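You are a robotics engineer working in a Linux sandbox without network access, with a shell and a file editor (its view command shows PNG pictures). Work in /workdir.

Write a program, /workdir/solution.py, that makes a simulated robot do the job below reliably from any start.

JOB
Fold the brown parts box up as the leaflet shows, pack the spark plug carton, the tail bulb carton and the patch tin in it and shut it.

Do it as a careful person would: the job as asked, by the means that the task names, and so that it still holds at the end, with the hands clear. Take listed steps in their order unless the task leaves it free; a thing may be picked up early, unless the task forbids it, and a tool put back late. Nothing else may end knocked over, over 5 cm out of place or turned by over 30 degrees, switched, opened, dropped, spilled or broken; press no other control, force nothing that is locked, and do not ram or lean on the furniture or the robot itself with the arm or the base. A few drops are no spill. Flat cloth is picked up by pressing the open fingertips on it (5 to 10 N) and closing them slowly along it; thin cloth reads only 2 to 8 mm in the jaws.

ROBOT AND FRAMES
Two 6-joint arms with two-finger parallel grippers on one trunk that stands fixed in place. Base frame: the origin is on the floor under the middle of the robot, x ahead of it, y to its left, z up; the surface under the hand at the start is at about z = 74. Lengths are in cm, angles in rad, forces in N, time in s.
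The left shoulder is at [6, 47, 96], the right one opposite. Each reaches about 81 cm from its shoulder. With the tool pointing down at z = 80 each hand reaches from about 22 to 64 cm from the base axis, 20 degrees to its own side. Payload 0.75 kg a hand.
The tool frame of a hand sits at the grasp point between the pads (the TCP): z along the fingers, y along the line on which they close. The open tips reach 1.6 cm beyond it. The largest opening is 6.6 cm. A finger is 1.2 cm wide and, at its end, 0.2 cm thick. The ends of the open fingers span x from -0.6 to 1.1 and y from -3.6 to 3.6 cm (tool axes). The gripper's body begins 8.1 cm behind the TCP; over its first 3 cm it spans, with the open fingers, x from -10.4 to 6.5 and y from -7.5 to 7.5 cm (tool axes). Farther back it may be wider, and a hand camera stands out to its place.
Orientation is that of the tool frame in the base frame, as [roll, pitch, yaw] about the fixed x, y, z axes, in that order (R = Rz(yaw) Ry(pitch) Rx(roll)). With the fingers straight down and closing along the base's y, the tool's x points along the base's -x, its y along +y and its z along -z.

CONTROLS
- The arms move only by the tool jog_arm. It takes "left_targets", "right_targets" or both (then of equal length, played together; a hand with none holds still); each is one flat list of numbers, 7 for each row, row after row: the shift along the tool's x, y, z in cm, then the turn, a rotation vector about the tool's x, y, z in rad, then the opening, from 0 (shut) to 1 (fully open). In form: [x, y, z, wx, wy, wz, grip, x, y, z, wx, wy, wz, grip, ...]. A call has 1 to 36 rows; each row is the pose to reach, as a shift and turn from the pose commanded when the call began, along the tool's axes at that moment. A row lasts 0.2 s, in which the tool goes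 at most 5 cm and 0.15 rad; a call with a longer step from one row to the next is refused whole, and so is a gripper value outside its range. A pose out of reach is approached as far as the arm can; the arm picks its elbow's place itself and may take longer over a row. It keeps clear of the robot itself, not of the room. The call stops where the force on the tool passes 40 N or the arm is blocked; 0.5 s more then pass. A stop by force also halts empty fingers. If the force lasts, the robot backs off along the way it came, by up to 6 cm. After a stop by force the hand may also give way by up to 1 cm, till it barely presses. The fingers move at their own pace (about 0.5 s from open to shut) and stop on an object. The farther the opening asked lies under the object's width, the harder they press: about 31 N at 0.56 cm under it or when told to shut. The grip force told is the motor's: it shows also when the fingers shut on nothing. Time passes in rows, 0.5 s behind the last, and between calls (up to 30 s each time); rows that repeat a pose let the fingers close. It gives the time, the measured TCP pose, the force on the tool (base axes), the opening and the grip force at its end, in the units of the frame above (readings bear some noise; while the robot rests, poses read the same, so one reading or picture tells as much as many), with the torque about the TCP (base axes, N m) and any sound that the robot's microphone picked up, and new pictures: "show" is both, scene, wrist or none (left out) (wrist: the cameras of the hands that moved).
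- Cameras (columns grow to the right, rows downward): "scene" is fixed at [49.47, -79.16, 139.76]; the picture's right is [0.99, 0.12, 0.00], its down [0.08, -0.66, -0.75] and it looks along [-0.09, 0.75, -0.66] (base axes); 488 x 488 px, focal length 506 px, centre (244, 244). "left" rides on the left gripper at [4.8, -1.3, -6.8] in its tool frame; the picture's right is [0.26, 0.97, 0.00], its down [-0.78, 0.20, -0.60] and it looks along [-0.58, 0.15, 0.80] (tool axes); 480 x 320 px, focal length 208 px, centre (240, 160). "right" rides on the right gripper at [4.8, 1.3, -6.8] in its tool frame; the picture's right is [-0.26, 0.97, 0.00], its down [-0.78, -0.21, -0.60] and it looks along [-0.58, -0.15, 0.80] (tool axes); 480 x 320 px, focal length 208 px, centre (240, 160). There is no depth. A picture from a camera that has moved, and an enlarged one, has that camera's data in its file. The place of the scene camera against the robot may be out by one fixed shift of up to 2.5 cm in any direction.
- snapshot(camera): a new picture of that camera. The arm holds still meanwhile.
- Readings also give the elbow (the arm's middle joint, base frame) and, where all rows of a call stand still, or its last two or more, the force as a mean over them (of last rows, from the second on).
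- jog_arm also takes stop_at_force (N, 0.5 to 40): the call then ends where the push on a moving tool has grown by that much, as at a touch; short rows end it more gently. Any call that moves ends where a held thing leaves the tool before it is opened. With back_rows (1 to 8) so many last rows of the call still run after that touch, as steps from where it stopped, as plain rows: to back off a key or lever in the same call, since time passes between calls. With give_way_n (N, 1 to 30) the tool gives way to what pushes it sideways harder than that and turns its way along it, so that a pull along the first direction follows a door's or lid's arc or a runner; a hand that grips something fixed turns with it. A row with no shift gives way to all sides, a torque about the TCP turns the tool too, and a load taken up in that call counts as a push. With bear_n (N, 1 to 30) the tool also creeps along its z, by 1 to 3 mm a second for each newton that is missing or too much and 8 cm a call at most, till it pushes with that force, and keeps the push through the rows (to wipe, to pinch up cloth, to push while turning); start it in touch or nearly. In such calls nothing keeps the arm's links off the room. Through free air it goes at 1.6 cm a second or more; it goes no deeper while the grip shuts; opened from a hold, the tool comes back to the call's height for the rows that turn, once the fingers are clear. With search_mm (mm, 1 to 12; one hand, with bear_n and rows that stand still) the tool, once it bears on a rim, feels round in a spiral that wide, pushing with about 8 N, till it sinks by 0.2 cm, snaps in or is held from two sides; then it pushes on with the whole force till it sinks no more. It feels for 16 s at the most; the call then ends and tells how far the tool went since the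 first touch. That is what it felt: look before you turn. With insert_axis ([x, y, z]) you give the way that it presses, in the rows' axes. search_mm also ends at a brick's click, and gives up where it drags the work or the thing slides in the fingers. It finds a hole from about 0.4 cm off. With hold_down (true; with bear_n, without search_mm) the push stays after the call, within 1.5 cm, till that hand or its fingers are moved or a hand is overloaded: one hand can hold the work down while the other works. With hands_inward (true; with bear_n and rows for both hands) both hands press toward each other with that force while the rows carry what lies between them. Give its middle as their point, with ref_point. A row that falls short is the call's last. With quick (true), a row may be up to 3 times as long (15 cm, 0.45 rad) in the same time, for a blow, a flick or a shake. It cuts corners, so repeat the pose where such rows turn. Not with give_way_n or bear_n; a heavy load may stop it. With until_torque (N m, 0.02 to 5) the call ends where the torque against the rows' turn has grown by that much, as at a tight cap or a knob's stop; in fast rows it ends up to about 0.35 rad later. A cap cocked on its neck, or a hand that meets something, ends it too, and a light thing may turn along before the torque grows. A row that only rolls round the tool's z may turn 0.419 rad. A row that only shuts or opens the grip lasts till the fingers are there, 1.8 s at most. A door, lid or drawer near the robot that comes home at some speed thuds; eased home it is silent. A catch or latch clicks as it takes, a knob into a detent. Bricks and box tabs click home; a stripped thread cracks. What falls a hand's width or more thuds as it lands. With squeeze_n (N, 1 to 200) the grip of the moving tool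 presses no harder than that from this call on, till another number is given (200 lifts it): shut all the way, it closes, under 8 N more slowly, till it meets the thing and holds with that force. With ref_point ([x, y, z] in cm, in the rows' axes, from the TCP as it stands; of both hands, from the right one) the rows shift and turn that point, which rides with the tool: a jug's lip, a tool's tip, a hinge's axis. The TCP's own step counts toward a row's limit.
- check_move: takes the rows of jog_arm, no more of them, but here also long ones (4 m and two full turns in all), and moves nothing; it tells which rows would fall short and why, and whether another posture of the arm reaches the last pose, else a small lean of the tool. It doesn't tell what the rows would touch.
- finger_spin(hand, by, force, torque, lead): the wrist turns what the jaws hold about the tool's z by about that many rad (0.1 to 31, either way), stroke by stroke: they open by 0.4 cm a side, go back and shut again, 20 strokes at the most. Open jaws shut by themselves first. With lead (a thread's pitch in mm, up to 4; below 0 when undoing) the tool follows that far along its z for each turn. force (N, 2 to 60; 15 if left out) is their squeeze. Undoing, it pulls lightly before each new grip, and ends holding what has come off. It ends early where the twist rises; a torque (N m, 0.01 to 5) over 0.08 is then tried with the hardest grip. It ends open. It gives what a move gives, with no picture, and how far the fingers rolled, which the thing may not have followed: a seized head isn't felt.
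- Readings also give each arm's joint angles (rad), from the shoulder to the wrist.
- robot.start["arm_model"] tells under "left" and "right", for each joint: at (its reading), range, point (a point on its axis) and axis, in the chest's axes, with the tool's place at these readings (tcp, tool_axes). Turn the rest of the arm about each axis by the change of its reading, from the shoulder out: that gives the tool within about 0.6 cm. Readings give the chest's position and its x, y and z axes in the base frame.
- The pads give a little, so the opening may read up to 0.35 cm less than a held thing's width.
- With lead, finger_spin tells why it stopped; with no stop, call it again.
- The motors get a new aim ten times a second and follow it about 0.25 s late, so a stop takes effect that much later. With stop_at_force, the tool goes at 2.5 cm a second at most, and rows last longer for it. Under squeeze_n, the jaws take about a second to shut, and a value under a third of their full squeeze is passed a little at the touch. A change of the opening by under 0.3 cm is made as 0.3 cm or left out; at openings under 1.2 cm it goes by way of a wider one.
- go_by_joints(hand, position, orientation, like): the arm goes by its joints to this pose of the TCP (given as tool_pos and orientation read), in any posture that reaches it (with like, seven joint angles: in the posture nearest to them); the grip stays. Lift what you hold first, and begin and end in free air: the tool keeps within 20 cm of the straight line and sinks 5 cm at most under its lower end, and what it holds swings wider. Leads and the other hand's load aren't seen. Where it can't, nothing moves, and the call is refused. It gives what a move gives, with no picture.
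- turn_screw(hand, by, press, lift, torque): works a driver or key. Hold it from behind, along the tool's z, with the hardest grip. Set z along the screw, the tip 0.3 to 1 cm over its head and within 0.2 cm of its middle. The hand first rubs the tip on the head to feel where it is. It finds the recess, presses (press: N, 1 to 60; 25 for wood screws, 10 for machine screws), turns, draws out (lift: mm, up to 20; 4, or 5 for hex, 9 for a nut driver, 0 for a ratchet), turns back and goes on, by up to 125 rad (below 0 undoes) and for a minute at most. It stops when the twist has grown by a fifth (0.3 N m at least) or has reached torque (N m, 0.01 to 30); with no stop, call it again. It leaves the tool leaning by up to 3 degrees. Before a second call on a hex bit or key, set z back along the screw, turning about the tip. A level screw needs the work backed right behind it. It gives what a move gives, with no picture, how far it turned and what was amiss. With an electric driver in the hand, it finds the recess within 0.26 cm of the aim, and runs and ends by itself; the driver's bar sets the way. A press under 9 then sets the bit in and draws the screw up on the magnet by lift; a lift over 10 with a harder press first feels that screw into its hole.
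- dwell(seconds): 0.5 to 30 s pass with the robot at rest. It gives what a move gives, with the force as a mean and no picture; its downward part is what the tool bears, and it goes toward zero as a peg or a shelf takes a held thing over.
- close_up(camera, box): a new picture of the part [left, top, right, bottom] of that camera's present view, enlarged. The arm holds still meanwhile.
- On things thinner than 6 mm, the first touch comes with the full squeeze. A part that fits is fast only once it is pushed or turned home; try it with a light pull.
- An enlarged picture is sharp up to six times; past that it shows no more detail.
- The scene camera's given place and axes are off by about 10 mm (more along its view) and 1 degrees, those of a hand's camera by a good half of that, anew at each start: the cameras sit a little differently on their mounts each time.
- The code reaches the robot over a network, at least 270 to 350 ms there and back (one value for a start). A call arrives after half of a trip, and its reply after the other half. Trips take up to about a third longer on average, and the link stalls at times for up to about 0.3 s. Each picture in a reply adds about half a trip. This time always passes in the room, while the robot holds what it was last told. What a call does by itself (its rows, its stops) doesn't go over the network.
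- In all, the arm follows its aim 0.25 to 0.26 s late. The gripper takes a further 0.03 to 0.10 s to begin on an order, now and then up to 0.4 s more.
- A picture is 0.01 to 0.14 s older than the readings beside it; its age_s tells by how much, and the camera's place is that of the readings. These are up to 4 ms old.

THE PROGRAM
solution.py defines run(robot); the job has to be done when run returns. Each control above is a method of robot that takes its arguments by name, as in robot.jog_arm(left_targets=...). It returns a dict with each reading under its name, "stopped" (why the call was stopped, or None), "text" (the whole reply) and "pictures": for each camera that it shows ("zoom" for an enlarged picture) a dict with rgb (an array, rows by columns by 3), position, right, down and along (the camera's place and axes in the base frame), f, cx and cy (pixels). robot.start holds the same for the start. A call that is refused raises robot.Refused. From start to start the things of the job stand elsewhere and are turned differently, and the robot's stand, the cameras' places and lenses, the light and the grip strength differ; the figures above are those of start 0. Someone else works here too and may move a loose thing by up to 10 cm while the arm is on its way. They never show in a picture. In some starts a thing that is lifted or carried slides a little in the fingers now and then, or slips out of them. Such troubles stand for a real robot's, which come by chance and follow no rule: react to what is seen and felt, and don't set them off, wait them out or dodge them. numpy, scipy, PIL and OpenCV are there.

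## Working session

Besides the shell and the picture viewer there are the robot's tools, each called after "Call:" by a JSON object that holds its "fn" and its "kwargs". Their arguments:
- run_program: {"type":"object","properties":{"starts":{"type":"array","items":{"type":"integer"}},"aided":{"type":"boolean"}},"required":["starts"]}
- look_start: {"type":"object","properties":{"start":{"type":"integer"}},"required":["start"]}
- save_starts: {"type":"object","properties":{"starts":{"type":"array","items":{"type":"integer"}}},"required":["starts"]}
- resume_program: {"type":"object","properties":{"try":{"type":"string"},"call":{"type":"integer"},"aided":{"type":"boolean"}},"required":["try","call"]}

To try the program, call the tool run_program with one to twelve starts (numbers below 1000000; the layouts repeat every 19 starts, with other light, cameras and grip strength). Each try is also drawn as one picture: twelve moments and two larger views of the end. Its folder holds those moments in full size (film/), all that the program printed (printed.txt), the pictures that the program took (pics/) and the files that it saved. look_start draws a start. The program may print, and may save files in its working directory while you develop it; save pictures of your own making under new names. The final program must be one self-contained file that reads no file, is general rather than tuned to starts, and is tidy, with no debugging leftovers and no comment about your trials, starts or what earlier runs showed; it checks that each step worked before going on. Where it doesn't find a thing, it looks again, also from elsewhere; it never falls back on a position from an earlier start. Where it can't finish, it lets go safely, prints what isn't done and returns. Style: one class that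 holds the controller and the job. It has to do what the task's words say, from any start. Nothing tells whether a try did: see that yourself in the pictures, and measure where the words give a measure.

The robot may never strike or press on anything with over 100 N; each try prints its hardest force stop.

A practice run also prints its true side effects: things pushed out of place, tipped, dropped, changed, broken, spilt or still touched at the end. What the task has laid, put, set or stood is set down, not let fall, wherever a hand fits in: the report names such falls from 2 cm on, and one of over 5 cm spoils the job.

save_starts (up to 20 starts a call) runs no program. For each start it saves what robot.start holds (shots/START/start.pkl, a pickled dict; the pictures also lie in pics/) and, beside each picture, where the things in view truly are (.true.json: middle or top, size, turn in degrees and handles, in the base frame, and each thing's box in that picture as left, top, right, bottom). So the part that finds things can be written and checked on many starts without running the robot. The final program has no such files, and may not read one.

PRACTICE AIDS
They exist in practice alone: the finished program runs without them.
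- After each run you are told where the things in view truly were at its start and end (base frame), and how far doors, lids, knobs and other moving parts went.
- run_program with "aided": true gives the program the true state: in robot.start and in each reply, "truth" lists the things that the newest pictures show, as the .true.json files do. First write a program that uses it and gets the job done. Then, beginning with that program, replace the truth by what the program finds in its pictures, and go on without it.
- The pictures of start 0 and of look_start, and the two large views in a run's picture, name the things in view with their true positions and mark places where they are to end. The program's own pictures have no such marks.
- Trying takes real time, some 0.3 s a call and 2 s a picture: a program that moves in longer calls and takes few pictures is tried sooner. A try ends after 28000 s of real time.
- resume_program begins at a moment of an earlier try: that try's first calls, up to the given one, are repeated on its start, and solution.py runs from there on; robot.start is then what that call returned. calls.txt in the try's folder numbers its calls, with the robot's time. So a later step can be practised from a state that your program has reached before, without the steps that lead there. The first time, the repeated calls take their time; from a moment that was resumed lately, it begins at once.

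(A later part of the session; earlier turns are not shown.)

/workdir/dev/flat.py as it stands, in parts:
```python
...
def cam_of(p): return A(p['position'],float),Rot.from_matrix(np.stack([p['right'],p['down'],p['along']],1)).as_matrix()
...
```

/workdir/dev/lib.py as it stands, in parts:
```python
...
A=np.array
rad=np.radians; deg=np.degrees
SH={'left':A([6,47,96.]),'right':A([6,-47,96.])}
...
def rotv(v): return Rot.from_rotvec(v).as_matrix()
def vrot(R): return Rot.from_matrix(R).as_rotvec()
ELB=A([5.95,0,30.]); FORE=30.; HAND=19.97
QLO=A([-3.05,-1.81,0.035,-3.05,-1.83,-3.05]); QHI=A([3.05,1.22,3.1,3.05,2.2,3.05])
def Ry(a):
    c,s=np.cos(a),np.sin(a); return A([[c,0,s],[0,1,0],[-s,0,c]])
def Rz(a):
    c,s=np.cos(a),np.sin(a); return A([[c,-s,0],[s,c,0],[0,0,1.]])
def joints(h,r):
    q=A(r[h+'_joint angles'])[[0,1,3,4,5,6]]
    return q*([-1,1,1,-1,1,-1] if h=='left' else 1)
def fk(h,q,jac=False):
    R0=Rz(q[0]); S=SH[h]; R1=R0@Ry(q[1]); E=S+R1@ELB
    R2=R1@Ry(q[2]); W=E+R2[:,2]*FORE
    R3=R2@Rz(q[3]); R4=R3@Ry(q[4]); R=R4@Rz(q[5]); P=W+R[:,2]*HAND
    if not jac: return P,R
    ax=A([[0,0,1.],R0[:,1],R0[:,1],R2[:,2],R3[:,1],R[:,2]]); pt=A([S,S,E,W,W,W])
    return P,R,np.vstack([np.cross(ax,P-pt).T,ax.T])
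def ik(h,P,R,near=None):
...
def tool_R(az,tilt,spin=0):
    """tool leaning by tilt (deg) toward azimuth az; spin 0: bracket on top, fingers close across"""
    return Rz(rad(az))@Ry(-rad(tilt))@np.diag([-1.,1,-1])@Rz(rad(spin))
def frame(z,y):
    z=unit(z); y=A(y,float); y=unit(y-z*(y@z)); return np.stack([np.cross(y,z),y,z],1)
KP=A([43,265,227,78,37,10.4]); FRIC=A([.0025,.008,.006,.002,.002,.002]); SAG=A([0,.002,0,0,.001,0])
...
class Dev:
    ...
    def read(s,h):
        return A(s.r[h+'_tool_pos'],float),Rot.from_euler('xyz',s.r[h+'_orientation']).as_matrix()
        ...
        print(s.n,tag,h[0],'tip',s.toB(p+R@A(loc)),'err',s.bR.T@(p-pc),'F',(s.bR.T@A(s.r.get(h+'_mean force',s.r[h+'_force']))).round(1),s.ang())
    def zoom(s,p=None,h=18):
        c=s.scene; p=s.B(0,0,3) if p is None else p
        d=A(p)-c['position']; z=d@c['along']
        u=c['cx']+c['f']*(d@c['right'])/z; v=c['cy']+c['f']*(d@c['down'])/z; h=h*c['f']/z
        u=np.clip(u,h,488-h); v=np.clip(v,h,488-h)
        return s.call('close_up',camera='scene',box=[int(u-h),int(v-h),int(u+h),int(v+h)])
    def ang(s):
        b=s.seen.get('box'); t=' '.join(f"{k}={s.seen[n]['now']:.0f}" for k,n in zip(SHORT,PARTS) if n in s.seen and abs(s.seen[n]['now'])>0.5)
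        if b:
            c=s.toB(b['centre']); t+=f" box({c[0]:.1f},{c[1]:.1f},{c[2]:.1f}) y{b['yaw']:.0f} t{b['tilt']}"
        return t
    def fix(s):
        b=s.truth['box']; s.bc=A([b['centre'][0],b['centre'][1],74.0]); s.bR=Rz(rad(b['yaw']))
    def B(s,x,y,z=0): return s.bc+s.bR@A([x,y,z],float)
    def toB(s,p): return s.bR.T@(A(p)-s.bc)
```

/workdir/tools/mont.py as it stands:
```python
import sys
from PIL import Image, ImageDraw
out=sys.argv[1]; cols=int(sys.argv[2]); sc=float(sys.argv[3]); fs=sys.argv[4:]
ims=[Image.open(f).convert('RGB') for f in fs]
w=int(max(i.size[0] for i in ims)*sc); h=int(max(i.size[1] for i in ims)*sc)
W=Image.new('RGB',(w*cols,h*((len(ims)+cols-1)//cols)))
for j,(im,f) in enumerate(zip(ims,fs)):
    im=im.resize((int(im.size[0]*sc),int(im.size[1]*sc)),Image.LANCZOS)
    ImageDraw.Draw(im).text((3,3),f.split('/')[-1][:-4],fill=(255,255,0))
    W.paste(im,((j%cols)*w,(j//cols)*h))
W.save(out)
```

```bash
cd /workdir; D=$(ls -d runs/*/ | tail -1); python3 tools/mont.py pics/a.png 4 1 ${D}pics/*zoom.png $(ls ${D}pics/*_left.png | tail -1); cat ${D}pics/*zoom.json | tr '}' '\n' | head -4
```

```text
{"position": [37.8, 12.67, 89.39], "right": [0.7118, 0.7009, -0.0458], "down": [0.5176, -0.4795, 0.7086], "along": [0.4747, -0.5281, -0.7041], "f": 833.6, "cx": 480.0, "cy": 320.0, "age_s": 0.04
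{"position": [37.81, 12.66, 89.39], "right": [0.7119, 0.7008, -0.0458], "down": [0.5175, -0.4793, 0.7088], "along": [0.4748, -0.5283, -0.7039], "f": 833.6, "cx": 0.0, "cy": 200.0, "age_s": 0.037
{"position": [37.79, 12.6, 89.33], "right": [0.7111, 0.7014, -0.0481], "down": [0.519, -0.4777, 0.7088], "along": [0.4742, -0.529, -0.7038], "f": 833.6, "cx": 480.0, "cy": 320.0, "age_s": 0.034
{"position": [37.8, 12.59, 89.33], "right": [0.7111, 0.7014, -0.0481], "down": [0.5189, -0.4775, 0.709], "along": [0.4743, -0.5292, -0.7035], "f": 833.6, "cx": 0.0, "cy": 200.0, "age_s": 0.041
```

View /workdir/pics/a.png

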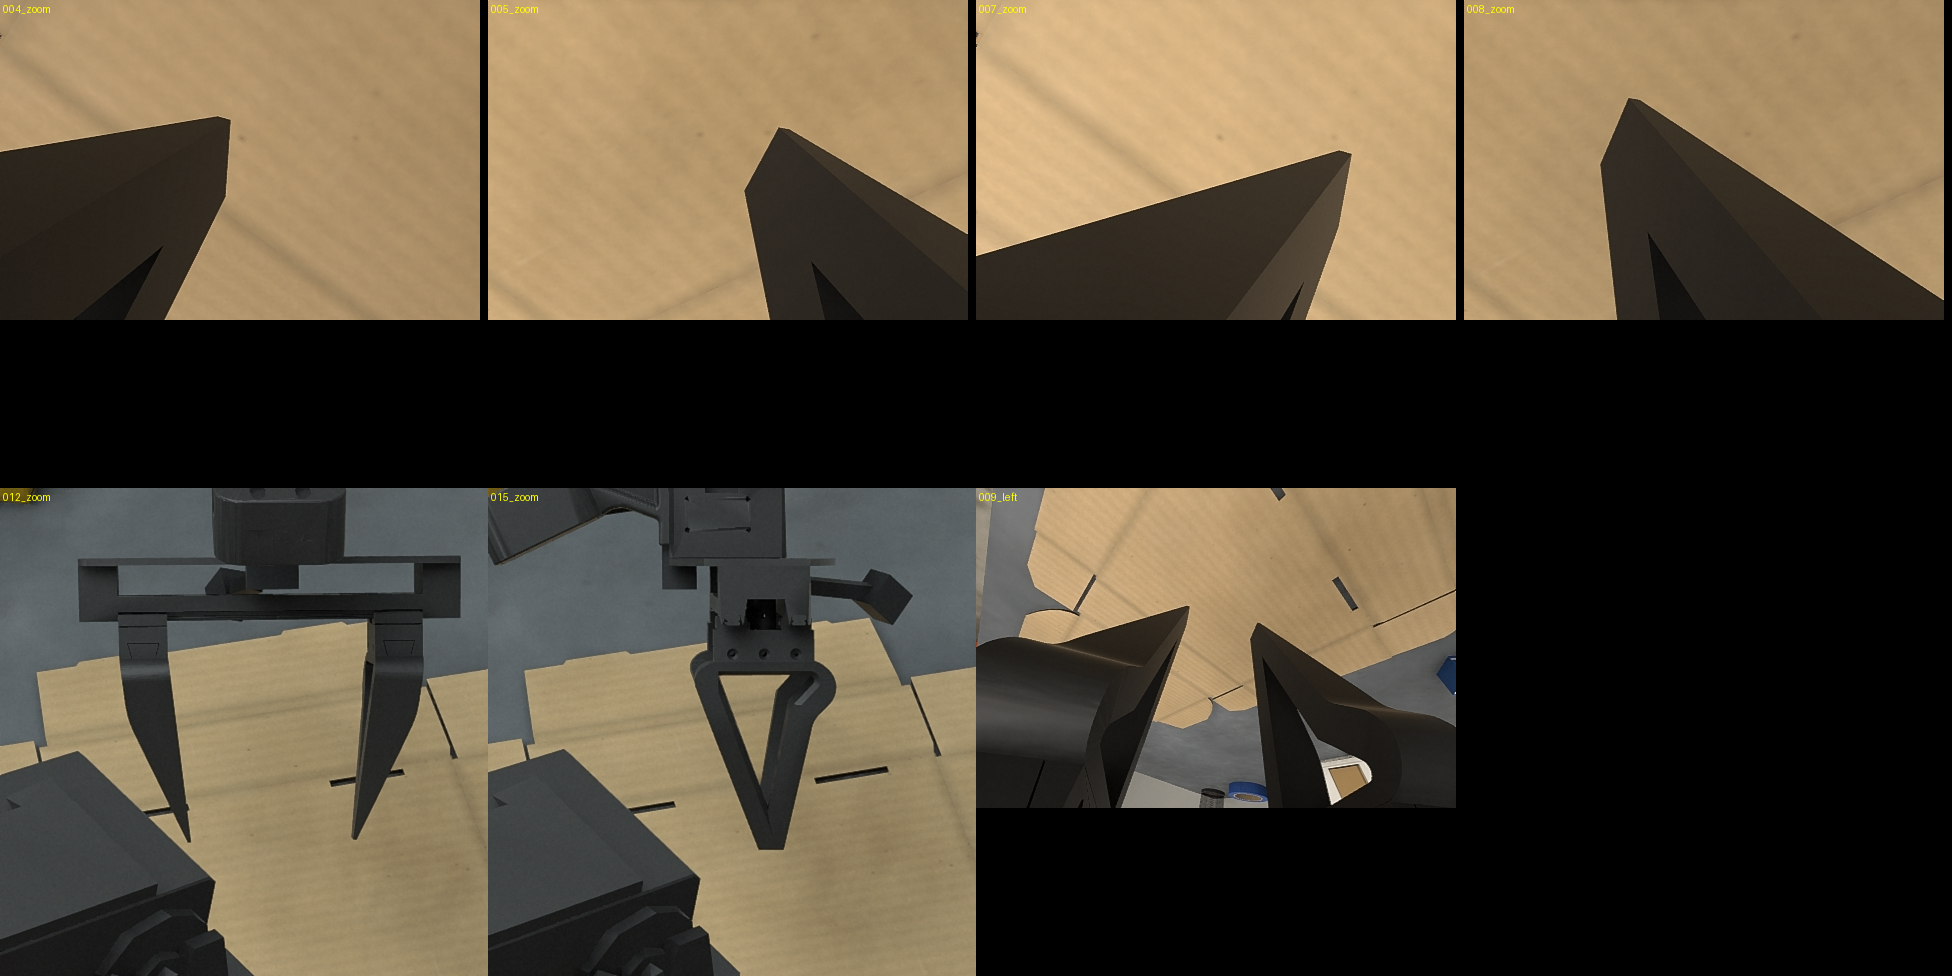

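```bash
cd /workdir; cat > tools/t3.py <<'E'
exec(open('dev/lib.py').read()); exec(open('dev/flat.py').read())
st,log=pickle.load(open('runs/011_start11/log.pkl','rb'))
for h in SH:
    p=st['pictures'][h]; C,R=cam_of(p); tp=A(st[h+'_tool_pos']); tR=Rot.from_euler('xyz',st[h+'_orientation']).as_matrix()
    print(h,tR.T@(C-tp),np.round(tR.T@R,4).tolist(),p['f'])
    if h=='left': c=tR.T@(C-tp); Rc=tR.T@R
obs=[(-1,6.6,0,(230.5,120),(480,320)),(-1,6.6,1,(225,197),(480,320)),(-1,3.3,0,(375.5,154),(480,320)),(-1,3.3,1,(362.5,227),(480,320)),(1,6.6,0,(291,128),(0,200)),(1,6.6,1,(256.5,190),(0,200)),(1,3.3,0,(165,98),(0,200)),(1,3.3,1,(136.5,164),(0,200))]
c1=c+[0.44,-0.18,-0.35]; R1=rotv(rad([.66,-.08,.19]))@Rc
def res(x):
    r=[]
    for s,w,k,uv,cc in obs:
        Y=(A([x[k],s*(w/2+x[4])+x[3],x[2]])-c1)@R1; r+=list(Y[:2]/Y[2]*833.6+cc-uv)
    return r
s=least_squares(res,[.8,-.2,1.6,0,0]); print(s.x,s.fun)
E
python3 tools/t3.py
```

```text
left [ 4.77 -1.21 -6.72] [[0.2568, -0.7756, -0.5767], [0.9665, 0.2062, 0.1531], [0.0001, -0.5966, 0.8025]] 208.4
right [ 4.83  1.3  -6.73] [[-0.2557, -0.7758, -0.5768], [0.9668, -0.2052, -0.1525], [-0.0001, -0.5966, 0.8025]] 208.4
[ 0.85 -0.14  1.74  0.06 -0.01] [ 1.   -1.42 -0.27 -2.14  1.02 -0.26 -0.78 -0.72 -0.35  1.3  -0.53  2.11 -0.06  0.82 -0.22  0.66]
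```

```bash
cd /workdir; python3 - <<'E'
s=open('dev/lib.py').read()
a=s.index("KP=A(")
s=s[:a]+'''KP=A([43,265,227,78,37,10.4]); TIP=A([.35,0,1.65])
def weight(h,q):
    R0=Rz(q[0]); R1=R0@Ry(q[1]); R2=R1@Ry(q[2]); R3=R2@Rz(q[3]); E=R1@ELB; W=E+R2[:,2]*30; G=W+(R3@Ry(q[4]))[:,2]*8
    out=lambda p:p@R0[:,0]
    return 0.0981*A([0,.48*out(E)+.85*out(E+R2[:,2]*15)+.95*out(G),.85*out(R2[:,2]*15)+.95*out(G-E),-.95*np.cross(R2[:,2],G-W)[2],-.95*np.cross(R3[:,1],G-W)[2],0])
def sag(g): return g*A([0,2.0,2.6,5,3,0])/1000
def fric(g): return (A([1.2,2,5.5,2.5,2.5,2.5])+A([0,1.25,0,0,0,0])*np.abs(g))/1000
PARTS=['right side','left side','right front ear','left front ear','right back ear','left back ear','front wall','wall top','inner wall','back wall','lid','right lid wing','left lid wing','lid flap']
SHORT=['Rs','Ls','Rfe','Lfe','Rbe','Lbe','fw','top','in','bw','lid','Rw','Lw','flap']
OFFS={11:{'left':[1.97,-.22,-.39,-4.64,1.66,3.61],'right':[-1.4,.86,-1.45,1.56,2.98,-3.36]},9:{'left':[.32,.52,-.9,-.02,1.63,3.38],'right':[-.37,-1.06,1.99,2.85,-3.67,-.78]}}
class Dev:
    def __init__(s,robot,start=11):
        s.robot=robot; s.r=robot.start; s.n=0; s.scene=robot.start['pictures']['scene']
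        s.off={h:rad(OFFS[start][h]) for h in SH}
        s.cmd={h:(A(s.r[h+'_tool_pos'])+[0,0,.8],np.diag([-1.,1,-1])) for h in SH}; s.grip={h:1.0 for h in SH}
        s.aim={h:s.read(h) for h in SH}; s.dirn={h:np.zeros(6) for h in SH}; s.bias={h:np.zeros(6) for h in SH}
        s.F={h:np.zeros(3) for h in SH}; s.qlast={h:s.q(h) for h in SH}; s.loc={h:TIP for h in SH}; s.truth={}; s.note(s.r); s.fix()
    def note(s,r):
        if 'left_tool_pos' in r: s.r=r
        s.seen={}
        for x in r.get('truth') or []: s.seen[x['name'].replace('brown parts ','').replace('box ','')]=x
        s.truth.update(s.seen)
        if r.get('stopped'): print('STOPPED',r['stopped'])
        for l in r['text'].split('\\n'):
            if 'sound' in l or 'click' in l or 'heard' in l or 'short' in l: print('NOTE',l)
        return r
    def call(s,name,**k):
        s.n+=1
        return s.note(getattr(s.robot,name)(**k))
    def q(s,h):
        q=joints(h,s.r); q1=ik(h,A(s.r[h+'_tool_pos']),Rot.from_euler('xyz',s.r[h+'_orientation']).as_matrix(),q)
        return q+s.off[h]
    def read(s,h): return fk(h,s.q(h))
    def command(s,h,q,f):
        P,R,J=fk(h,q,True); g=weight(h,q)
        q1=q+(J[:3].T@f+J[3:].T@np.cross(R@s.loc[h],f))/100/KP
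        s.dirn[h]=np.clip(s.dirn[h]+(q1-s.qlast[h])/0.002,-1,1); s.qlast[h]=q1
        return fk(h,q1-s.off[h]+s.dirn[h]*fric(g)-sag(g)-s.bias[h])
    def rows(s,h,way,step,turn):
        p,R=s.aim[h]; g=s.grip[h]; F=s.F[h]; out=[]; q=s.q(h); qq=ik(h,p,R,q); q=q if qq is None else qq
        for w in way:
            w=tuple(w)+(None,)*4
            p1=A(w[0],float) if w[0] is not None else p; R1=w[1] if w[1] is not None else R; g1=w[2] if w[2] is not None else g
            F1=A(w[3],float) if w[3] is not None else F
            v=vrot(R.T@R1); n=max(1,int(np.ceil(max(np.linalg.norm(p1-p)/min(step,2.5),np.linalg.norm(v)/turn,np.linalg.norm(F1-F)/2))))
            for i in range(1,n+1):
                pp,RR=p+(p1-p)*i/n,R@rotv(v*i/n); q1=ik(h,pp,RR,q)
                if q1 is None or (q1<QLO).any() or (q1>QHI).any(): print('UNREACH',h,pp,q1)
                else: q=q1; pp,RR=s.command(h,q,F+(F1-F)*i/n)
                out.append((pp,RR,g1))
            p,R,g,F=p1,R1,g1,F1
        s.aim[h]=(p,R); s.F[h]=F
        return out
    def send(s,rows,rest=1,show='none',**kw):
        n=max(map(len,rows.values()))+rest
        for h in rows: rows[h]+=[rows[h][-1]]*(n-len(rows[h]))
        for k in range(0,n,36):
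            a={}
            for h in rows:
                p,R=s.cmd[h]; f=[]
                for p1,R1,g in rows[h][k:k+36]: f+=list(R.T@(p1-p))+list(vrot(R.T@R1))+[g]
                a[h+'_targets']=[float(x) for x in f]; s.cmd[h]=(p1,R1); s.grip[h]=g
            s.call('jog_arm',show=show if k+36>=n else 'none',**a,**kw)
            if s.r['stopped']:
                for h in rows: s.cmd[h]=fk(h,joints(h,s.r))
                break
        return s.r
    def go(s,left=None,right=None,step=3.0,turn=0.11,**kw):
        return s.send({h:s.rows(h,w,step,turn) for h,w in (('left',left),('right',right)) if w},**kw)
    def settle(s,*hs,tol=.1,n=3):
        for k in range(n):
            rows={}
            for h in hs:
                qm=s.q(h); q=ik(h,*s.aim[h],qm); e=q-qm
                if np.linalg.norm(s.read(h)[0]-s.aim[h][0])<tol: continue
                big=np.abs(e)>.0012; flip=big&(np.sign(e)*s.dirn[h]<0)
                s.bias[h]-=e*big*np.where(flip,.5,.9); s.dirn[h]=np.where(big,np.sign(e),s.dirn[h]); s.qlast[h]=q
                rows[h]=[(*s.command(h,q,np.zeros(3)),s.grip[h])]
            if not rows: break
            s.send(rows,rest=2)
    def tip(s,h,way,loc=None,**kw):
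        """way of (point in box frame, R, grip, force in box frame) for the tool point loc"""
        if loc is not None: s.loc[h]=A(loc,float)
        R=s.aim[h][1]; out=[]
        for w in way:
            w=tuple(w)+(None,)*3
            R=w[1] if w[1] is not None else R
            out.append((s.B(*w[0])-R@s.loc[h],R,w[2],s.bR@A(w[3],float) if w[3] is not None else None))
        if kw.pop('dry',False): return out
        return s.go(**{h:out},**kw)
    def at(s,h):
        p,R=s.read(h); return s.toB(p+R@s.loc[h])
    def rep(s,h,tag=''):
        p,R=s.read(h); pc,Rc=s.aim[h]
        print(s.n,tag,h[0],s.at(h),'err',s.bR.T@(p-pc),'F',(s.bR.T@A(s.r.get(h+'_mean force',s.r[h+'_force']))).round(0).astype(int),s.ang())
'''+s[s.index("    def zoom(s"):]
open('dev/lib.py','w').write(s)
E
cat > dev/e3.py <<'E'
def run(robot):
    d=Dev(robot); N=None
    RL=tool_R(-70,40)
    RR=frame([np.sin(rad(25)),0.0,-np.cos(rad(25))],[-1,0,0]); loc=(.35,3.3,1.65)
    d.go(left=d.tip('left',[((0,-3,1.5),RL,0)],dry=True),right=d.tip('right',[((15.8,3,4),RR,1),((15.8,3,1.5),)],loc,dry=True)); d.rep('left'); d.rep('right')
    d.settle('left','right');d.rep('left'); d.rep('right'); print(d.bias)
    d.tip('left',[((0,-3,.5),),((0,-3,.4),N,N,(0,0,-12))],step=1); d.rep('left')
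    for f in (3,6,10):
        d.tip('right',[((15.6,3,1.5),N,N,(0,0,0))]); d.settle('right')
        for z in (.6,.3,0,-.3):
            d.tip('right',[((15.6,3,z),)],step=.5); 
        d.rep('right','down')
        z=d.at('right')[2]
        d.tip('right',[((15.6,3,z+.05),)],step=.5); d.rep('right','up')
        d.tip('right',[((14.75,3,z+.05),),((14.75,3,z+.05),N,N,(-f,0,0))],step=.5); d.rep('right',f)
        if f==3: d.zoom(d.B(14,3,1),h=8)
        for dz in (.2,.4,.6,.8,1.1,1.4,1.8):
            d.tip('right',[((9.65+np.sqrt(5.1**2-dz**2),3,z+dz),)],step=.5); d.rep('right',dz)
        d.zoom(d.B(14,3,1),h=8)
        d.tip('right',[((14.75,3,3),N,N,(0,0,0)),((16,3,3),)]); d.rep('right')
E
cat dev/lib.py dev/e3.py > solution.py
```

```text
(no output)
```

Call:
{"fn": "run_program", "kwargs": {"starts": [11], "aided": true}}

```text
start 11: the program ran to its end; ended at 89 s after 63 calls; force stops 0; side effects: kit box is still touched; picture: runs/013_start11/film.png
truly, at the start (base frame, cm): brown parts box middle [44.5, 6.3, 74.1], turned 180.0 degrees; spark plug carton middle [37.9, 43.3, 75.2], turned -113.0 degrees; brown parts box inside top [44.5, 6.1, 74.3], turned 180.0 degrees; tail bulb carton middle [64.9, 19.1, 75.3], turned 61.0 degrees; patch tin middle [54.6, -40.4, 75.0], turned -101.0 degrees; brown parts box right lid wing middle [33.2, -13.9, 74.1], turned to 0.0 degrees (shut 90.0, open 0.0); brown parts box right back ear middle [32.2, -3.8, 74.1], turned to 0.0 degrees (shut 90.0, open 0.0); brown parts box lid middle [44.3, -13.6, 74.1], turned to 0.0 degrees (shut 90.0, open 0.0); brown parts box right front ear middle [32.3, 16.6, 74.1], turned to -0.0 degrees (shut 90.0, open 0.0); brown parts box back wall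 middle [44.4, -3.9, 74.1], turned to -0.0 degrees (shut 90.0, open 0.0); brown parts box inner wall middle [44.6, 22.3, 74.1], turned to -0.0 degrees (shut 90.0, open 0.0); brown parts box lid flap middle [44.3, -22.9, 74.1], turned to 0.0 degrees (shut 90.0, open 0.0); brown parts box wall top middle [44.6, 19.4, 74.1], turned to -0.0 degrees (shut 90.0, open 0.0); brown parts box front wall middle [44.5, 16.5, 74.1], turned to -0.0 degrees (shut 90.0, open 0.0); brown parts box right side middle [32.3, 6.4, 74.1], turned to 0.0 degrees (shut 90.0, open 0.0); brown parts box left lid wing middle [55.5, -14.0, 74.1], turned to 0.0 degrees (shut 90.0, open 0.0)
truly, at the end (base frame, cm): brown parts box middle [44.5, 6.3, 74.1], turned 180.0 degrees; spark plug carton middle [37.9, 43.3, 75.2], turned -113.0 degrees; brown parts box inside top [44.5, 6.1, 74.3], turned 180.0 degrees; tail bulb carton middle [64.9, 19.1, 75.3], turned 61.0 degrees; patch tin middle [54.6, -40.4, 75.0], turned -101.0 degrees; brown parts box right side middle [32.3, 6.4, 74.1], turned to 0.0 degrees (shut 90.0, open 0.0); brown parts box front wall middle [44.6, 16.5, 74.1], turned to 0.0 degrees (shut 90.0, open 0.0); brown parts box wall top middle [44.6, 19.4, 74.1], turned to -0.0 degrees (shut 90.0, open 0.0); brown parts box right back ear middle [32.2, -3.8, 74.2], turned to 0.0 degrees (shut 90.0, open 0.0); brown parts box inner wall middle [44.6, 22.2, 74.1], turned to 0.0 degrees (shut 90.0, open 0.0); brown parts box left side middle [56.7, 6.2, 74.1], turned to 0.0 degrees (shut 90.0, open 0.0); brown parts box right front ear middle [32.4, 16.6, 74.2], turned to 0.0 degrees (shut 90.0, open 0.0); brown parts box back wall middle [44.4, -4.0, 74.1], turned to 0.0 degrees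 (shut 90.0, open 0.0); brown parts box left front ear middle [56.8, 16.4, 74.2], turned to 0.0 degrees (shut 90.0, open 0.0); brown parts box right lid wing middle [33.2, -13.9, 74.2], turned to 0.0 degrees (shut 90.0, open 0.0); brown parts box left back ear middle [56.6, -4.0, 74.2], turned to 0.0 degrees (shut 90.0, open 0.0)
truly, parts that move: brown parts box right lid wing turns from 90 (shut) to 0 (open) degrees: 0 at the start, 0 to 0 on the way, 0 at the end; brown parts box right back ear turns from 90 (shut) to 0 (open) degrees: 0 at the start, 0 to 0 on the way, 0 at the end; brown parts box lid turns from 90 (shut) to 0 (open) degrees: 0 at the start, 0 to 0 on the way, -0 at the end; brown parts box right front ear turns from 90 (shut) to 0 (open) degrees: -0 at the start, -0 to -0 on the way, 0 at the end; brown parts box back wall turns from 90 (shut) to 0 (open) degrees: -0 at the start, -0 to -0 on the way, 0 at the end; brown parts box inner wall turns from 90 (shut) to 0 (open) degrees: -0 at the start, -0 to -0 on the way, 0 at the end; brown parts box lid flap turns from 90 (shut) to 0 (open) degrees: 0 at the start, 0 to 0 on the way, 0 at the end; brown parts box wall top turns from 90 (shut) to 0 (open) degrees: -0 at the start, -0 to -0 on the way, -0 at the end
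r [-2.25  0.87  0.22] F [ 0 -1 -2]  box(0.0,0.0,0.1) y180 t0
20 0.8 r [12.42  3.68  1.11] err [-2.25  0.79  0.41] F [-1 -3 -3]  box(0.0,0.0,0.1) y180 t0
21 1.1 r [12.46  3.8   1.21] err [-2.17  0.89  0.2 ] F [-1 -1 -2]  box(0.0,0.0,0.1) y180 t0
22 1.4 r [12.5   3.81  1.47] err [-2.05  0.9   0.15] F [ 0 -2 -2]  box(0.0,0.0,0.1) y180 t0
23 1.8 r [12.51  3.85  1.87] err [-1.91  0.93  0.15] F [ 0  0 -2]  box(0.0,0.0,0.1) y180 t0
25  r [16.06  2.84  3.06] err [ 0.05 -0.12  0.06] F [-1 -4 -1]  box(0.0,0.0,0.1) y180 t0
33 down r [15.56  3.23 -0.05] err [-0.06  0.2   0.23] F [4 7 8]  box(0.0,0.0,0.1) y180 t0
34 up r [15.5   3.1   0.01] err [-0.12  0.08 -0.  ] F [ 0  0 -2]  box(0.0,0.0,0.1) y180 t0
35 6 r [10.74  4.67  0.49] err [-4.    1.83  0.52] F [1 2 0]  box(0.0,0.0,0.1) y180 t0
36 0.2 r [10.69  4.65  0.53] err [-4.03  1.81  0.41] F [-1 -2 -1]  box(0.0,0.0,0.1) y180 t0
37 0.4 r [10.7   4.7   0.53] err [-4.02  1.85  0.21] F [ 0 -2 -2]  box(0.0,0.0,0.1) y180 t0
38 0.6 r [10.67  4.58  0.91] err [-4.02  1.74  0.39] F [-2 -3 -3]  box(0.0,0.0,0.1) y180 t0
39 0.8 r [10.66  4.57  1.07] err [-4.01  1.73  0.36] F [-1 -4 -2]  box(0.0,0.0,0.1) y180 t0
40 1.1 r [10.71  4.69  1.17] err [-3.9   1.83  0.15] F [-1 -2 -3]  box(0.0,0.0,0.1) y180 t0
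41 1.4 r [10.74  4.74  1.32] err [-3.8   1.88  0.  ] F [ 0 -2 -2]  box(0.0,0.0,0.1) y180 t0
42 1.8 r [10.64  4.79  1.81] err [-3.77  1.92  0.08] F [ 0 -2 -3]  box(0.0,0.0,0.1) y180 t0
44  r [15.91  3.14  2.86] err [-0.1   0.14 -0.15] F [-2 -4 -1]  box(0.0,0.0,0.1) y180 t0
52 down r [15.63  2.7   0.06] err [ 0.03 -0.28  0.37] F [1 2 1]  box(0.0,0.0,0.1) y180 t0
53 up r [15.73  2.79  0.22] err [ 0.12 -0.23  0.1 ] F [-1 -1 -2]  box(0.0,0.0,0.1) y180 t0
54 10 r [8.59 5.63 1.03] err [-6.11  2.88  0.98] F [ 0  0 -1]  box(0.0,0.0,0.1) y180 t0
55 0.2 r [8.58 5.63 1.09] err [-6.11  2.87  0.89] F [-2 -3 -1]  box(0.0,0.0,0.1) y180 t0
56 0.4 r [8.56 5.59 1.2 ] err [-6.12  2.83  0.8 ] F [-2 -3 -1]  box(0.0,0.0,0.1) y180 t0
57 0.6 r [8.48 5.61 1.3 ] err [-6.18  2.86  0.7 ] F [-1 -1 -2]  box(0.0,0.0,0.1) y180 t0
58 0.8 r [8.5  5.62 1.46] err [-6.14  2.87  0.65] F [-1 -2 -1]  box(0.0,0.0,0.1) y180 t0
59 1.1 r [8.5  5.59 1.78] err [-6.08  2.84  0.68] F [-1 -3 -2]  box(0.0,0.0,0.1) y180 t0
60 1.4 r [8.48 5.79 1.98] err [-6.04  3.03  0.56] F [ 0  0 -2]  box(0.0,0.0,0.1) y180 t0
61 1.8 r [8.31 5.84 2.32] err [-6.07  3.07  0.51] F [ 0 -1 -2]  box(0.0,0.0,0.1) y180 t0
63  r [16.13  2.9   3.08] err [ 0.13 -0.12  0.08] F [-2 -5 -1]  box(0.0,0.0,0.1) y180 t0
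```

```bash
cd /workdir; head -14 runs/013_start11/printed.txt | cut -c1-150
```

```text
1  l [-0.15 -2.75  1.37] err [-0.13  0.24 -0.14] F [ 1 -1  1]  box(0.0,0.0,0.1) y180 t0
1  r [15.59  2.78  1.67] err [-0.19 -0.21  0.19] F [0 0 1]  box(0.0,0.0,0.1) y180 t0
4  l [ 0.04 -3.04  1.51] err [ 0.03 -0.04  0.01] F [-2  2 -3]  box(0.0,0.0,0.1) y180 t0
4  r [15.92  3.07  1.37] err [ 0.12  0.06 -0.13] F [-1 -3 -1]  box(0.0,0.0,0.1) y180 t0
{'left': array([-0.  ,  0.01, -0.01, -0.01,  0.  ,  0.01]), 'right': array([-0.  ,  0.  , -0.01, -0.  , -0.  , -0.  ])}
5  l [-0.09 -3.1   0.72] err [-0.08 -0.1   0.31] F [-1  1 18]  box(0.0,0.0,0.1) y180 t0
13 down r [15.58  3.2  -0.08] err [-0.02  0.17  0.22] F [3 7 6]  box(0.0,0.0,0.1) y180 t0
14 up r [15.51  3.16  0.07] err [-0.1   0.15  0.08] F [ 0  1 -2]  box(0.0,0.0,0.1) y180 t0
15 3 r [12.58  3.87  0.36] err [-2.17  0.97  0.39] F [1 3 1]  box(0.0,0.0,0.1) y180 t0
17 0.2 r [12.48  3.76  0.56] err [-2.26  0.86  0.45] F [ 0 -3 -1]  box(0.0,0.0,0.1) y180 t0
18 0.4 r [12.46  3.76  0.62] err [-2.26  0.86  0.31] F [ 0  0 -1]  box(0.0,0.0,0.1) y180 t0
19 0.6 r [12.45  3.77  0.73] err [-2.25  0.87  0.22] F [ 0 -1 -2]  box(0.0,0.0,0.1) y180 t0
20 0.8 r [12.42  3.68  1.11] err [-2.25  0.79  0.41] F [-1 -3 -3]  box(0.0,0.0,0.1) y180 t0
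21 1.1 r [12.46  3.8   1.21] err [-2.17  0.89  0.2 ] F [-1 -1 -2]  box(0.0,0.0,0.1) y180 t0
```

```bash
cd /workdir; cat >> dev/lib.py <<'E'
    def jog(s,h,dqs,grip=None,**kw):
        """raw joint steps added to the command"""
        q=ik(h,*s.cmd[h],s.q(h)); rows=[]
        if grip is not None: s.grip[h]=grip
        for dq in dqs: q=q+A(dq)/1000; rows.append((*fk(h,q),s.grip[h]))
        return s.send({h:rows},**kw)
E
cat > dev/e3.py <<'E'
def run(robot):
    d=Dev(robot); N=None
    RL=tool_R(-70,40)
    RR=frame([np.sin(rad(25)),0.0,-np.cos(rad(25))],[-1,0,0]); loc=(.35,3.3,1.65)
    d.go(left=d.tip('left',[((0,-3,1.5),RL,0)],dry=True),right=d.tip('right',[((15.8,3,4),RR,1),((15.8,3,1.5),)],loc,dry=True))
    d.settle('left','right')
    d.tip('left',[((0,-3,.5),),((0,-3,.4),N,N,(0,0,-12))],step=1); d.rep('left')
    for f in (3,8):
        d.tip('right',[((15.4,3,1.5),N,N,(0,0,0))]); d.settle('right')
        d.tip('right',[((15.4,3,.3),)],step=.5); d.rep('right')
        for k in range(3): d.jog('right',[[0,4,0,0,0,0]]); d.rep('right','down')
        for k in range(3): d.jog('right',[[-f*4.3/3,0,0,0,0,0]]*3); d.rep('right','in')
        d.call('close_up',camera='right',box=[240,60,420,180])
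        for k in range(10): d.jog('right',[[0,-5,0,0,0,0]]); d.rep('right','up')
        d.call('close_up',camera='right',box=[240,60,420,180])
        d.aim['right']=d.read('right'); d.jog('right',[[f*4.3/3,0,0,0,0,0]]*9)
        d.tip('right',[((14.75,3,3),N,N,(0,0,0)),((16,3,3),)]); d.rep('right')
E
cat dev/lib.py dev/e3.py > solution.py
```

```text
(no output)
```

Call:
{"fn": "run_program", "kwargs": {"starts": [11], "aided": true}}

```text
start 11: the program ran to its end; ended at 76 s after 52 calls; force stops 0; side effects: kit box is still touched; picture: runs/014_start11/film.png
truly, at the start (base frame, cm): brown parts box middle [44.5, 6.3, 74.1], turned 180.0 degrees; spark plug carton middle [37.9, 43.3, 75.2], turned -113.0 degrees; brown parts box inside top [44.5, 6.1, 74.3], turned 180.0 degrees; tail bulb carton middle [64.9, 19.1, 75.3], turned 61.0 degrees; patch tin middle [54.6, -40.4, 75.0], turned -101.0 degrees; brown parts box right lid wing middle [33.2, -13.9, 74.1], turned to 0.0 degrees (shut 90.0, open 0.0); brown parts box right back ear middle [32.2, -3.8, 74.1], turned to 0.0 degrees (shut 90.0, open 0.0); brown parts box lid middle [44.3, -13.6, 74.1], turned to 0.0 degrees (shut 90.0, open 0.0); brown parts box right front ear middle [32.3, 16.6, 74.1], turned to -0.0 degrees (shut 90.0, open 0.0); brown parts box back wall middle [44.4, -3.9, 74.1], turned to -0.0 degrees (shut 90.0, open 0.0); brown parts box inner wall middle [44.6, 22.3, 74.1], turned to -0.0 degrees (shut 90.0, open 0.0); brown parts box lid flap middle [44.3, -22.9, 74.1], turned to 0.0 degrees (shut 90.0, open 0.0); brown parts box wall top middle [44.6, 19.4, 74.1], turned to -0.0 degrees (shut 90.0, open 0.0); brown parts box front wall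 middle [44.5, 16.5, 74.1], turned to -0.0 degrees (shut 90.0, open 0.0); brown parts box right side middle [32.3, 6.4, 74.1], turned to 0.0 degrees (shut 90.0, open 0.0); brown parts box left lid wing middle [55.5, -14.0, 74.1], turned to 0.0 degrees (shut 90.0, open 0.0)
truly, at the end (base frame, cm): brown parts box middle [45.6, 6.7, 74.1], turned -175.0 degrees; spark plug carton middle [37.9, 43.3, 75.2], turned -113.0 degrees; brown parts box inside top [45.6, 6.6, 74.3], turned -175.0 degrees; tail bulb carton middle [64.9, 19.1, 75.3], turned 61.0 degrees; patch tin middle [54.6, -40.4, 75.0], turned -101.0 degrees; brown parts box right side middle [33.4, 5.8, 74.2], turned to 1.0 degrees (shut 90.0, open 0.0); brown parts box front wall middle [44.8, 16.9, 74.2], turned to 0.0 degrees (shut 90.0, open 0.0); brown parts box wall top middle [44.5, 19.8, 74.2], turned to -0.0 degrees (shut 90.0, open 0.0); brown parts box right back ear middle [34.2, -4.4, 74.2], turned to 0.0 degrees (shut 90.0, open 0.0); brown parts box inner wall middle [44.3, 22.7, 74.2], turned to -0.0 degrees (shut 90.0, open 0.0); brown parts box right front ear middle [32.6, 16.0, 74.2], turned to 0.0 degrees (shut 90.0, open 0.0); brown parts box left side middle [57.8, 7.7, 74.2], turned to 0.0 degrees (shut 90.0, open 0.0); brown parts box back wall middle [46.4, -3.4, 74.1], turned to 0.0 degrees (shut 90.0, open 0.0); brown parts box left front ear middle [56.9, 17.9, 74.2], turned to 0.0 degrees (shut 90.0, open 0.0); brown parts box left back ear middle [58.5, -2.4, 74.2], turned to 0.0 degrees (shut 90.0, open 0.0); brown parts box right lid wing middle [36.1, -14.3, 74.2], turned to 0.0 degrees (shut 90.0, open 0.0)
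truly, parts that move: brown parts box right lid wing turns from 90 (shut) to 0 (open) degrees: 0 at the start, 0 to 0 on the way, 0 at the end; brown parts box right back ear turns from 90 (shut) to 0 (open) degrees: 0 at the start, 0 to 0 on the way, 0 at the end; brown parts box lid turns from 90 (shut) to 0 (open) degrees: 0 at the start, 0 to 0 on the way, 0 at the end; brown parts box right front ear turns from 90 (shut) to 0 (open) degrees: -0 at the start, -0 to -0 on the way, 0 at the end; brown parts box back wall turns from 90 (shut) to 0 (open) degrees: -0 at the start, -0 to -0 on the way, 0 at the end; brown parts box inner wall turns from 90 (shut) to 0 (open) degrees: -0 at the start, -0 to -0 on the way, -0 at the end; brown parts box lid flap turns from 90 (shut) to 0 (open) degrees: 0 at the start, 0 to 0 on the way, 0 at the end; brown parts box wall top turns from 90 (shut) to 0 (open) degrees: -0 at the start, -0 to -0 on the way, -0 at the end
0 up r [14.42  3.59 -0.07] err [-1.    0.64 -0.38] F [ 2 -2  0]  box(-0.1,-0.0,0.1) y180 t0
21 up r [14.43  3.59 -0.07] err [-0.99  0.64 -0.38] F [ 3 -3  2]  box(-0.1,-0.0,0.1) y180 t0
22 up r [14.43  3.59 -0.07] err [-0.99  0.64 -0.38] F [ 2 -1 -2]  box(-0.1,-0.0,0.1) y180 t0
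23 up r [14.44  3.62 -0.1 ] err [-0.98  0.67 -0.41] F [ 1 -4 -2]  box(-0.1,-0.0,0.1) y180 t0
24 up r [14.43  3.59  0.01] err [-0.99  0.64 -0.3 ] F [ 2 -3 -2]  box(-0.1,-0.0,0.1) y180 t0
25 up r [14.41  3.55  0.12] err [-1.01  0.6  -0.19] F [ 2 -4 -2] Rs=2 box(-0.1,-0.0,0.1) y180 t0
26 up r [13.3   3.9   0.62] err [-2.11  1.01  0.32] F [-1 -3 -2] Rs=1 box(-0.1,-0.0,0.1) y180 t0
29  r [15.81  3.    2.91] err [-0.19  0.01 -0.09] F [-1 -4 -1] Rs=1 box(-0.1,-0.0,0.1) y180 t0
32  r [15.39  3.11  0.4 ] err [-0.02  0.1   0.09] F [1 2 1] Rs=1 box(-0.1,-0.0,0.1) y180 t0
33 down r [15.36  2.99  0.29] err [-0.05 -0.01 -0.02] F [-1  1  0] Rs=1 box(-0.1,-0.0,0.1) y180 t0
34 down r [15.33  2.9   0.19] err [-0.07 -0.09 -0.11] F [0 1 1] Rs=1 box(-0.1,-0.0,0.1) y180 t0
35 down r [15.33  2.93  0.03] err [-0.08 -0.09 -0.28] F [1 3 3] Rs=1 box(-0.1,-0.0,0.1) y180 t0
36 in r [15.4   2.94 -0.04] err [-0.02 -0.07 -0.36] F [ 4 -1  7] Rs=1 box(-0.1,-0.0,0.1) y180 t0
37 in r [15.37  3.09 -0.11] err [-0.05  0.09 -0.43] F [10  3  9] Rs=1 box(-0.1,-0.0,0.1) y180 t0
38 in r [14.41  3.45 -0.07] err [-1.05  0.54 -0.41] F [10  0  5] Rs=1 box(-0.1,-0.0,0.1) y180 t0
40 up r [14.41  3.45 -0.07] err [-1.05  0.54 -0.41] F [10 -1  6] Rs=1 box(-0.1,-0.0,0.1) y-180 t0
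41 up r [13.78  3.86 -0.06] err [-1.69  0.98 -0.41] F [11  2  4] Rs=1 box(-0.6,-0.2,0.1) y-178 t0
42 up r [13.43  4.   -0.03] err [-2.03  1.12 -0.37] F [8 2 0] Rs=1 box(-1.0,-0.4,0.1) y-176 t0
43 up r [13.33  4.09 -0.05] err [-2.13  1.21 -0.39] F [ 7 -2  1] Rs=1 box(-1.0,-0.4,0.1) y-176 t0
44 up r [13.36  4.09 -0.11] err [-2.1   1.21 -0.45] F [ 6 -3  3] Rs=1 box(-1.0,-0.4,0.1) y-176 t0
45 up r [13.36  4.07 -0.06] err [-2.1   1.19 -0.4 ] F [ 7  0 -2] Rs=1 box(-1.0,-0.4,0.1) y-176 t0
46 up r [13.27  4.18 -0.11] err [-2.19  1.31 -0.45] F [ 7  0 -1] Rs=1 box(-1.0,-0.4,0.1) y-176 t0
47 up r [13.27  4.18 -0.11] err [-2.19  1.31 -0.45] F [ 6  0 -2] Rs=1 box(-1.0,-0.4,0.1) y-176 t0
48 up r [13.21  4.18  0.14] err [-2.25  1.3  -0.2 ] F [ 6  0 -3] Rs=3 box(-1.1,-0.4,0.1) y-175 t0
49 up r [13.19  4.17  0.22] err [-2.26  1.29 -0.12] F [ 6 -3 -2] Rs=4 box(-1.1,-0.4,0.1) y-175 t0
52  r [16.04  3.13  2.73] err [ 0.03  0.13 -0.27] F [-1 -4 -2] Rs=1 box(-1.1,-0.4,0.1) y-175 t0
```

```bash
cd /workdir; cat >> dev/lib.py <<'E'
    def waist(s,h):
        """tangential force (N) from the waist's deflection"""
        q=joints(h,s.r); qc=ik(h,*s.cmd[h],q); P=fk(h,q)[0]-SH[h]
        return (qc[0]-q[0]-s.bias[h][0]*-1)*KP[0]/np.hypot(*P[:2])*100
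E
cat > dev/e3.py <<'E'
def run(robot):
    d=Dev(robot); N=None
    RL=tool_R(-80,45)
    RR=frame([np.sin(rad(25)),0.0,-np.cos(rad(25))],[-1,0,0]); loc=(.35,3.3,1.65)
    d.go(left=d.tip('left',[((-2,-2,1.5),RL,0)],dry=True),right=d.tip('right',[((15.8,1,4),RR,1),((15.8,1,1.5),)],loc,dry=True))
    d.settle('left','right')
    d.tip('left',[((-2,-2,.5),),((-2,-2,.4),N,N,(0,0,-20))],step=1); d.rep('left')
    d.tip('right',[((15.2,1,1.5),N,N,(0,0,0))]); d.settle('right')
    d.tip('right',[((15.2,1,.3),)],step=.5)
    d.jog('right',[[0,4,0,0,0,0]]*2)
    d.jog('right',[[-9,0,0,0,0,0]]*10); d.rep('right',d.waist('right').round(1))
    d.jog('right',[[0,-5,0,0,0,0]]*6); d.rep('right',d.waist('right').round(1))
    for k in range(7): d.jog('right',[[0,-4,0,0,0,0]]); d.rep('right',d.waist('right').round(1))
    d.zoom(d.B(12,1,1),h=10)
    d.aim['right']=d.read('right'); d.jog('right',[[9,0,0,0,0,0]]*9); d.qlast['right']=d.q('right')
    d.tip('right',[((16.5,1,1),)]); d.rep('right','off')
    d.tip('right',[((16,1,.15),)]); d.settle('right'); d.rep('right','low')
    d.tip('right',[((13.5,1,.15),)],step=.5); d.rep('right','under')
    for a in (20,40,60,80,100,120):
        c,s=np.cos(rad(a)),np.sin(rad(a)); r=3.9
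        d.tip('right',[((9.65+r*c+.15*s,1,r*s),)],step=.5,rest=2); d.rep('right',f"{a} {d.waist('right'):.1f}")
        if a in(40,80,120):
            d.zoom(d.B(10,1,1),h=14); p=d.at('right')
            d.tip('right',[((15,1,1.5 if a<50 else 3),)],step=1); d.rep('right','released')
            d.tip('right',[((15,1,1),),((9.65+r*c+.15*s,1,r*s),)],step=1)
    d.tip('right',[((16,1,3),)],step=1); d.rep('right','released')
    d.call('dwell',seconds=20); d.rep('right'); d.zoom(d.B(10,1,1),h=14)
E
cat dev/lib.py dev/e3.py > solution.py
```

```text
(no output)
```

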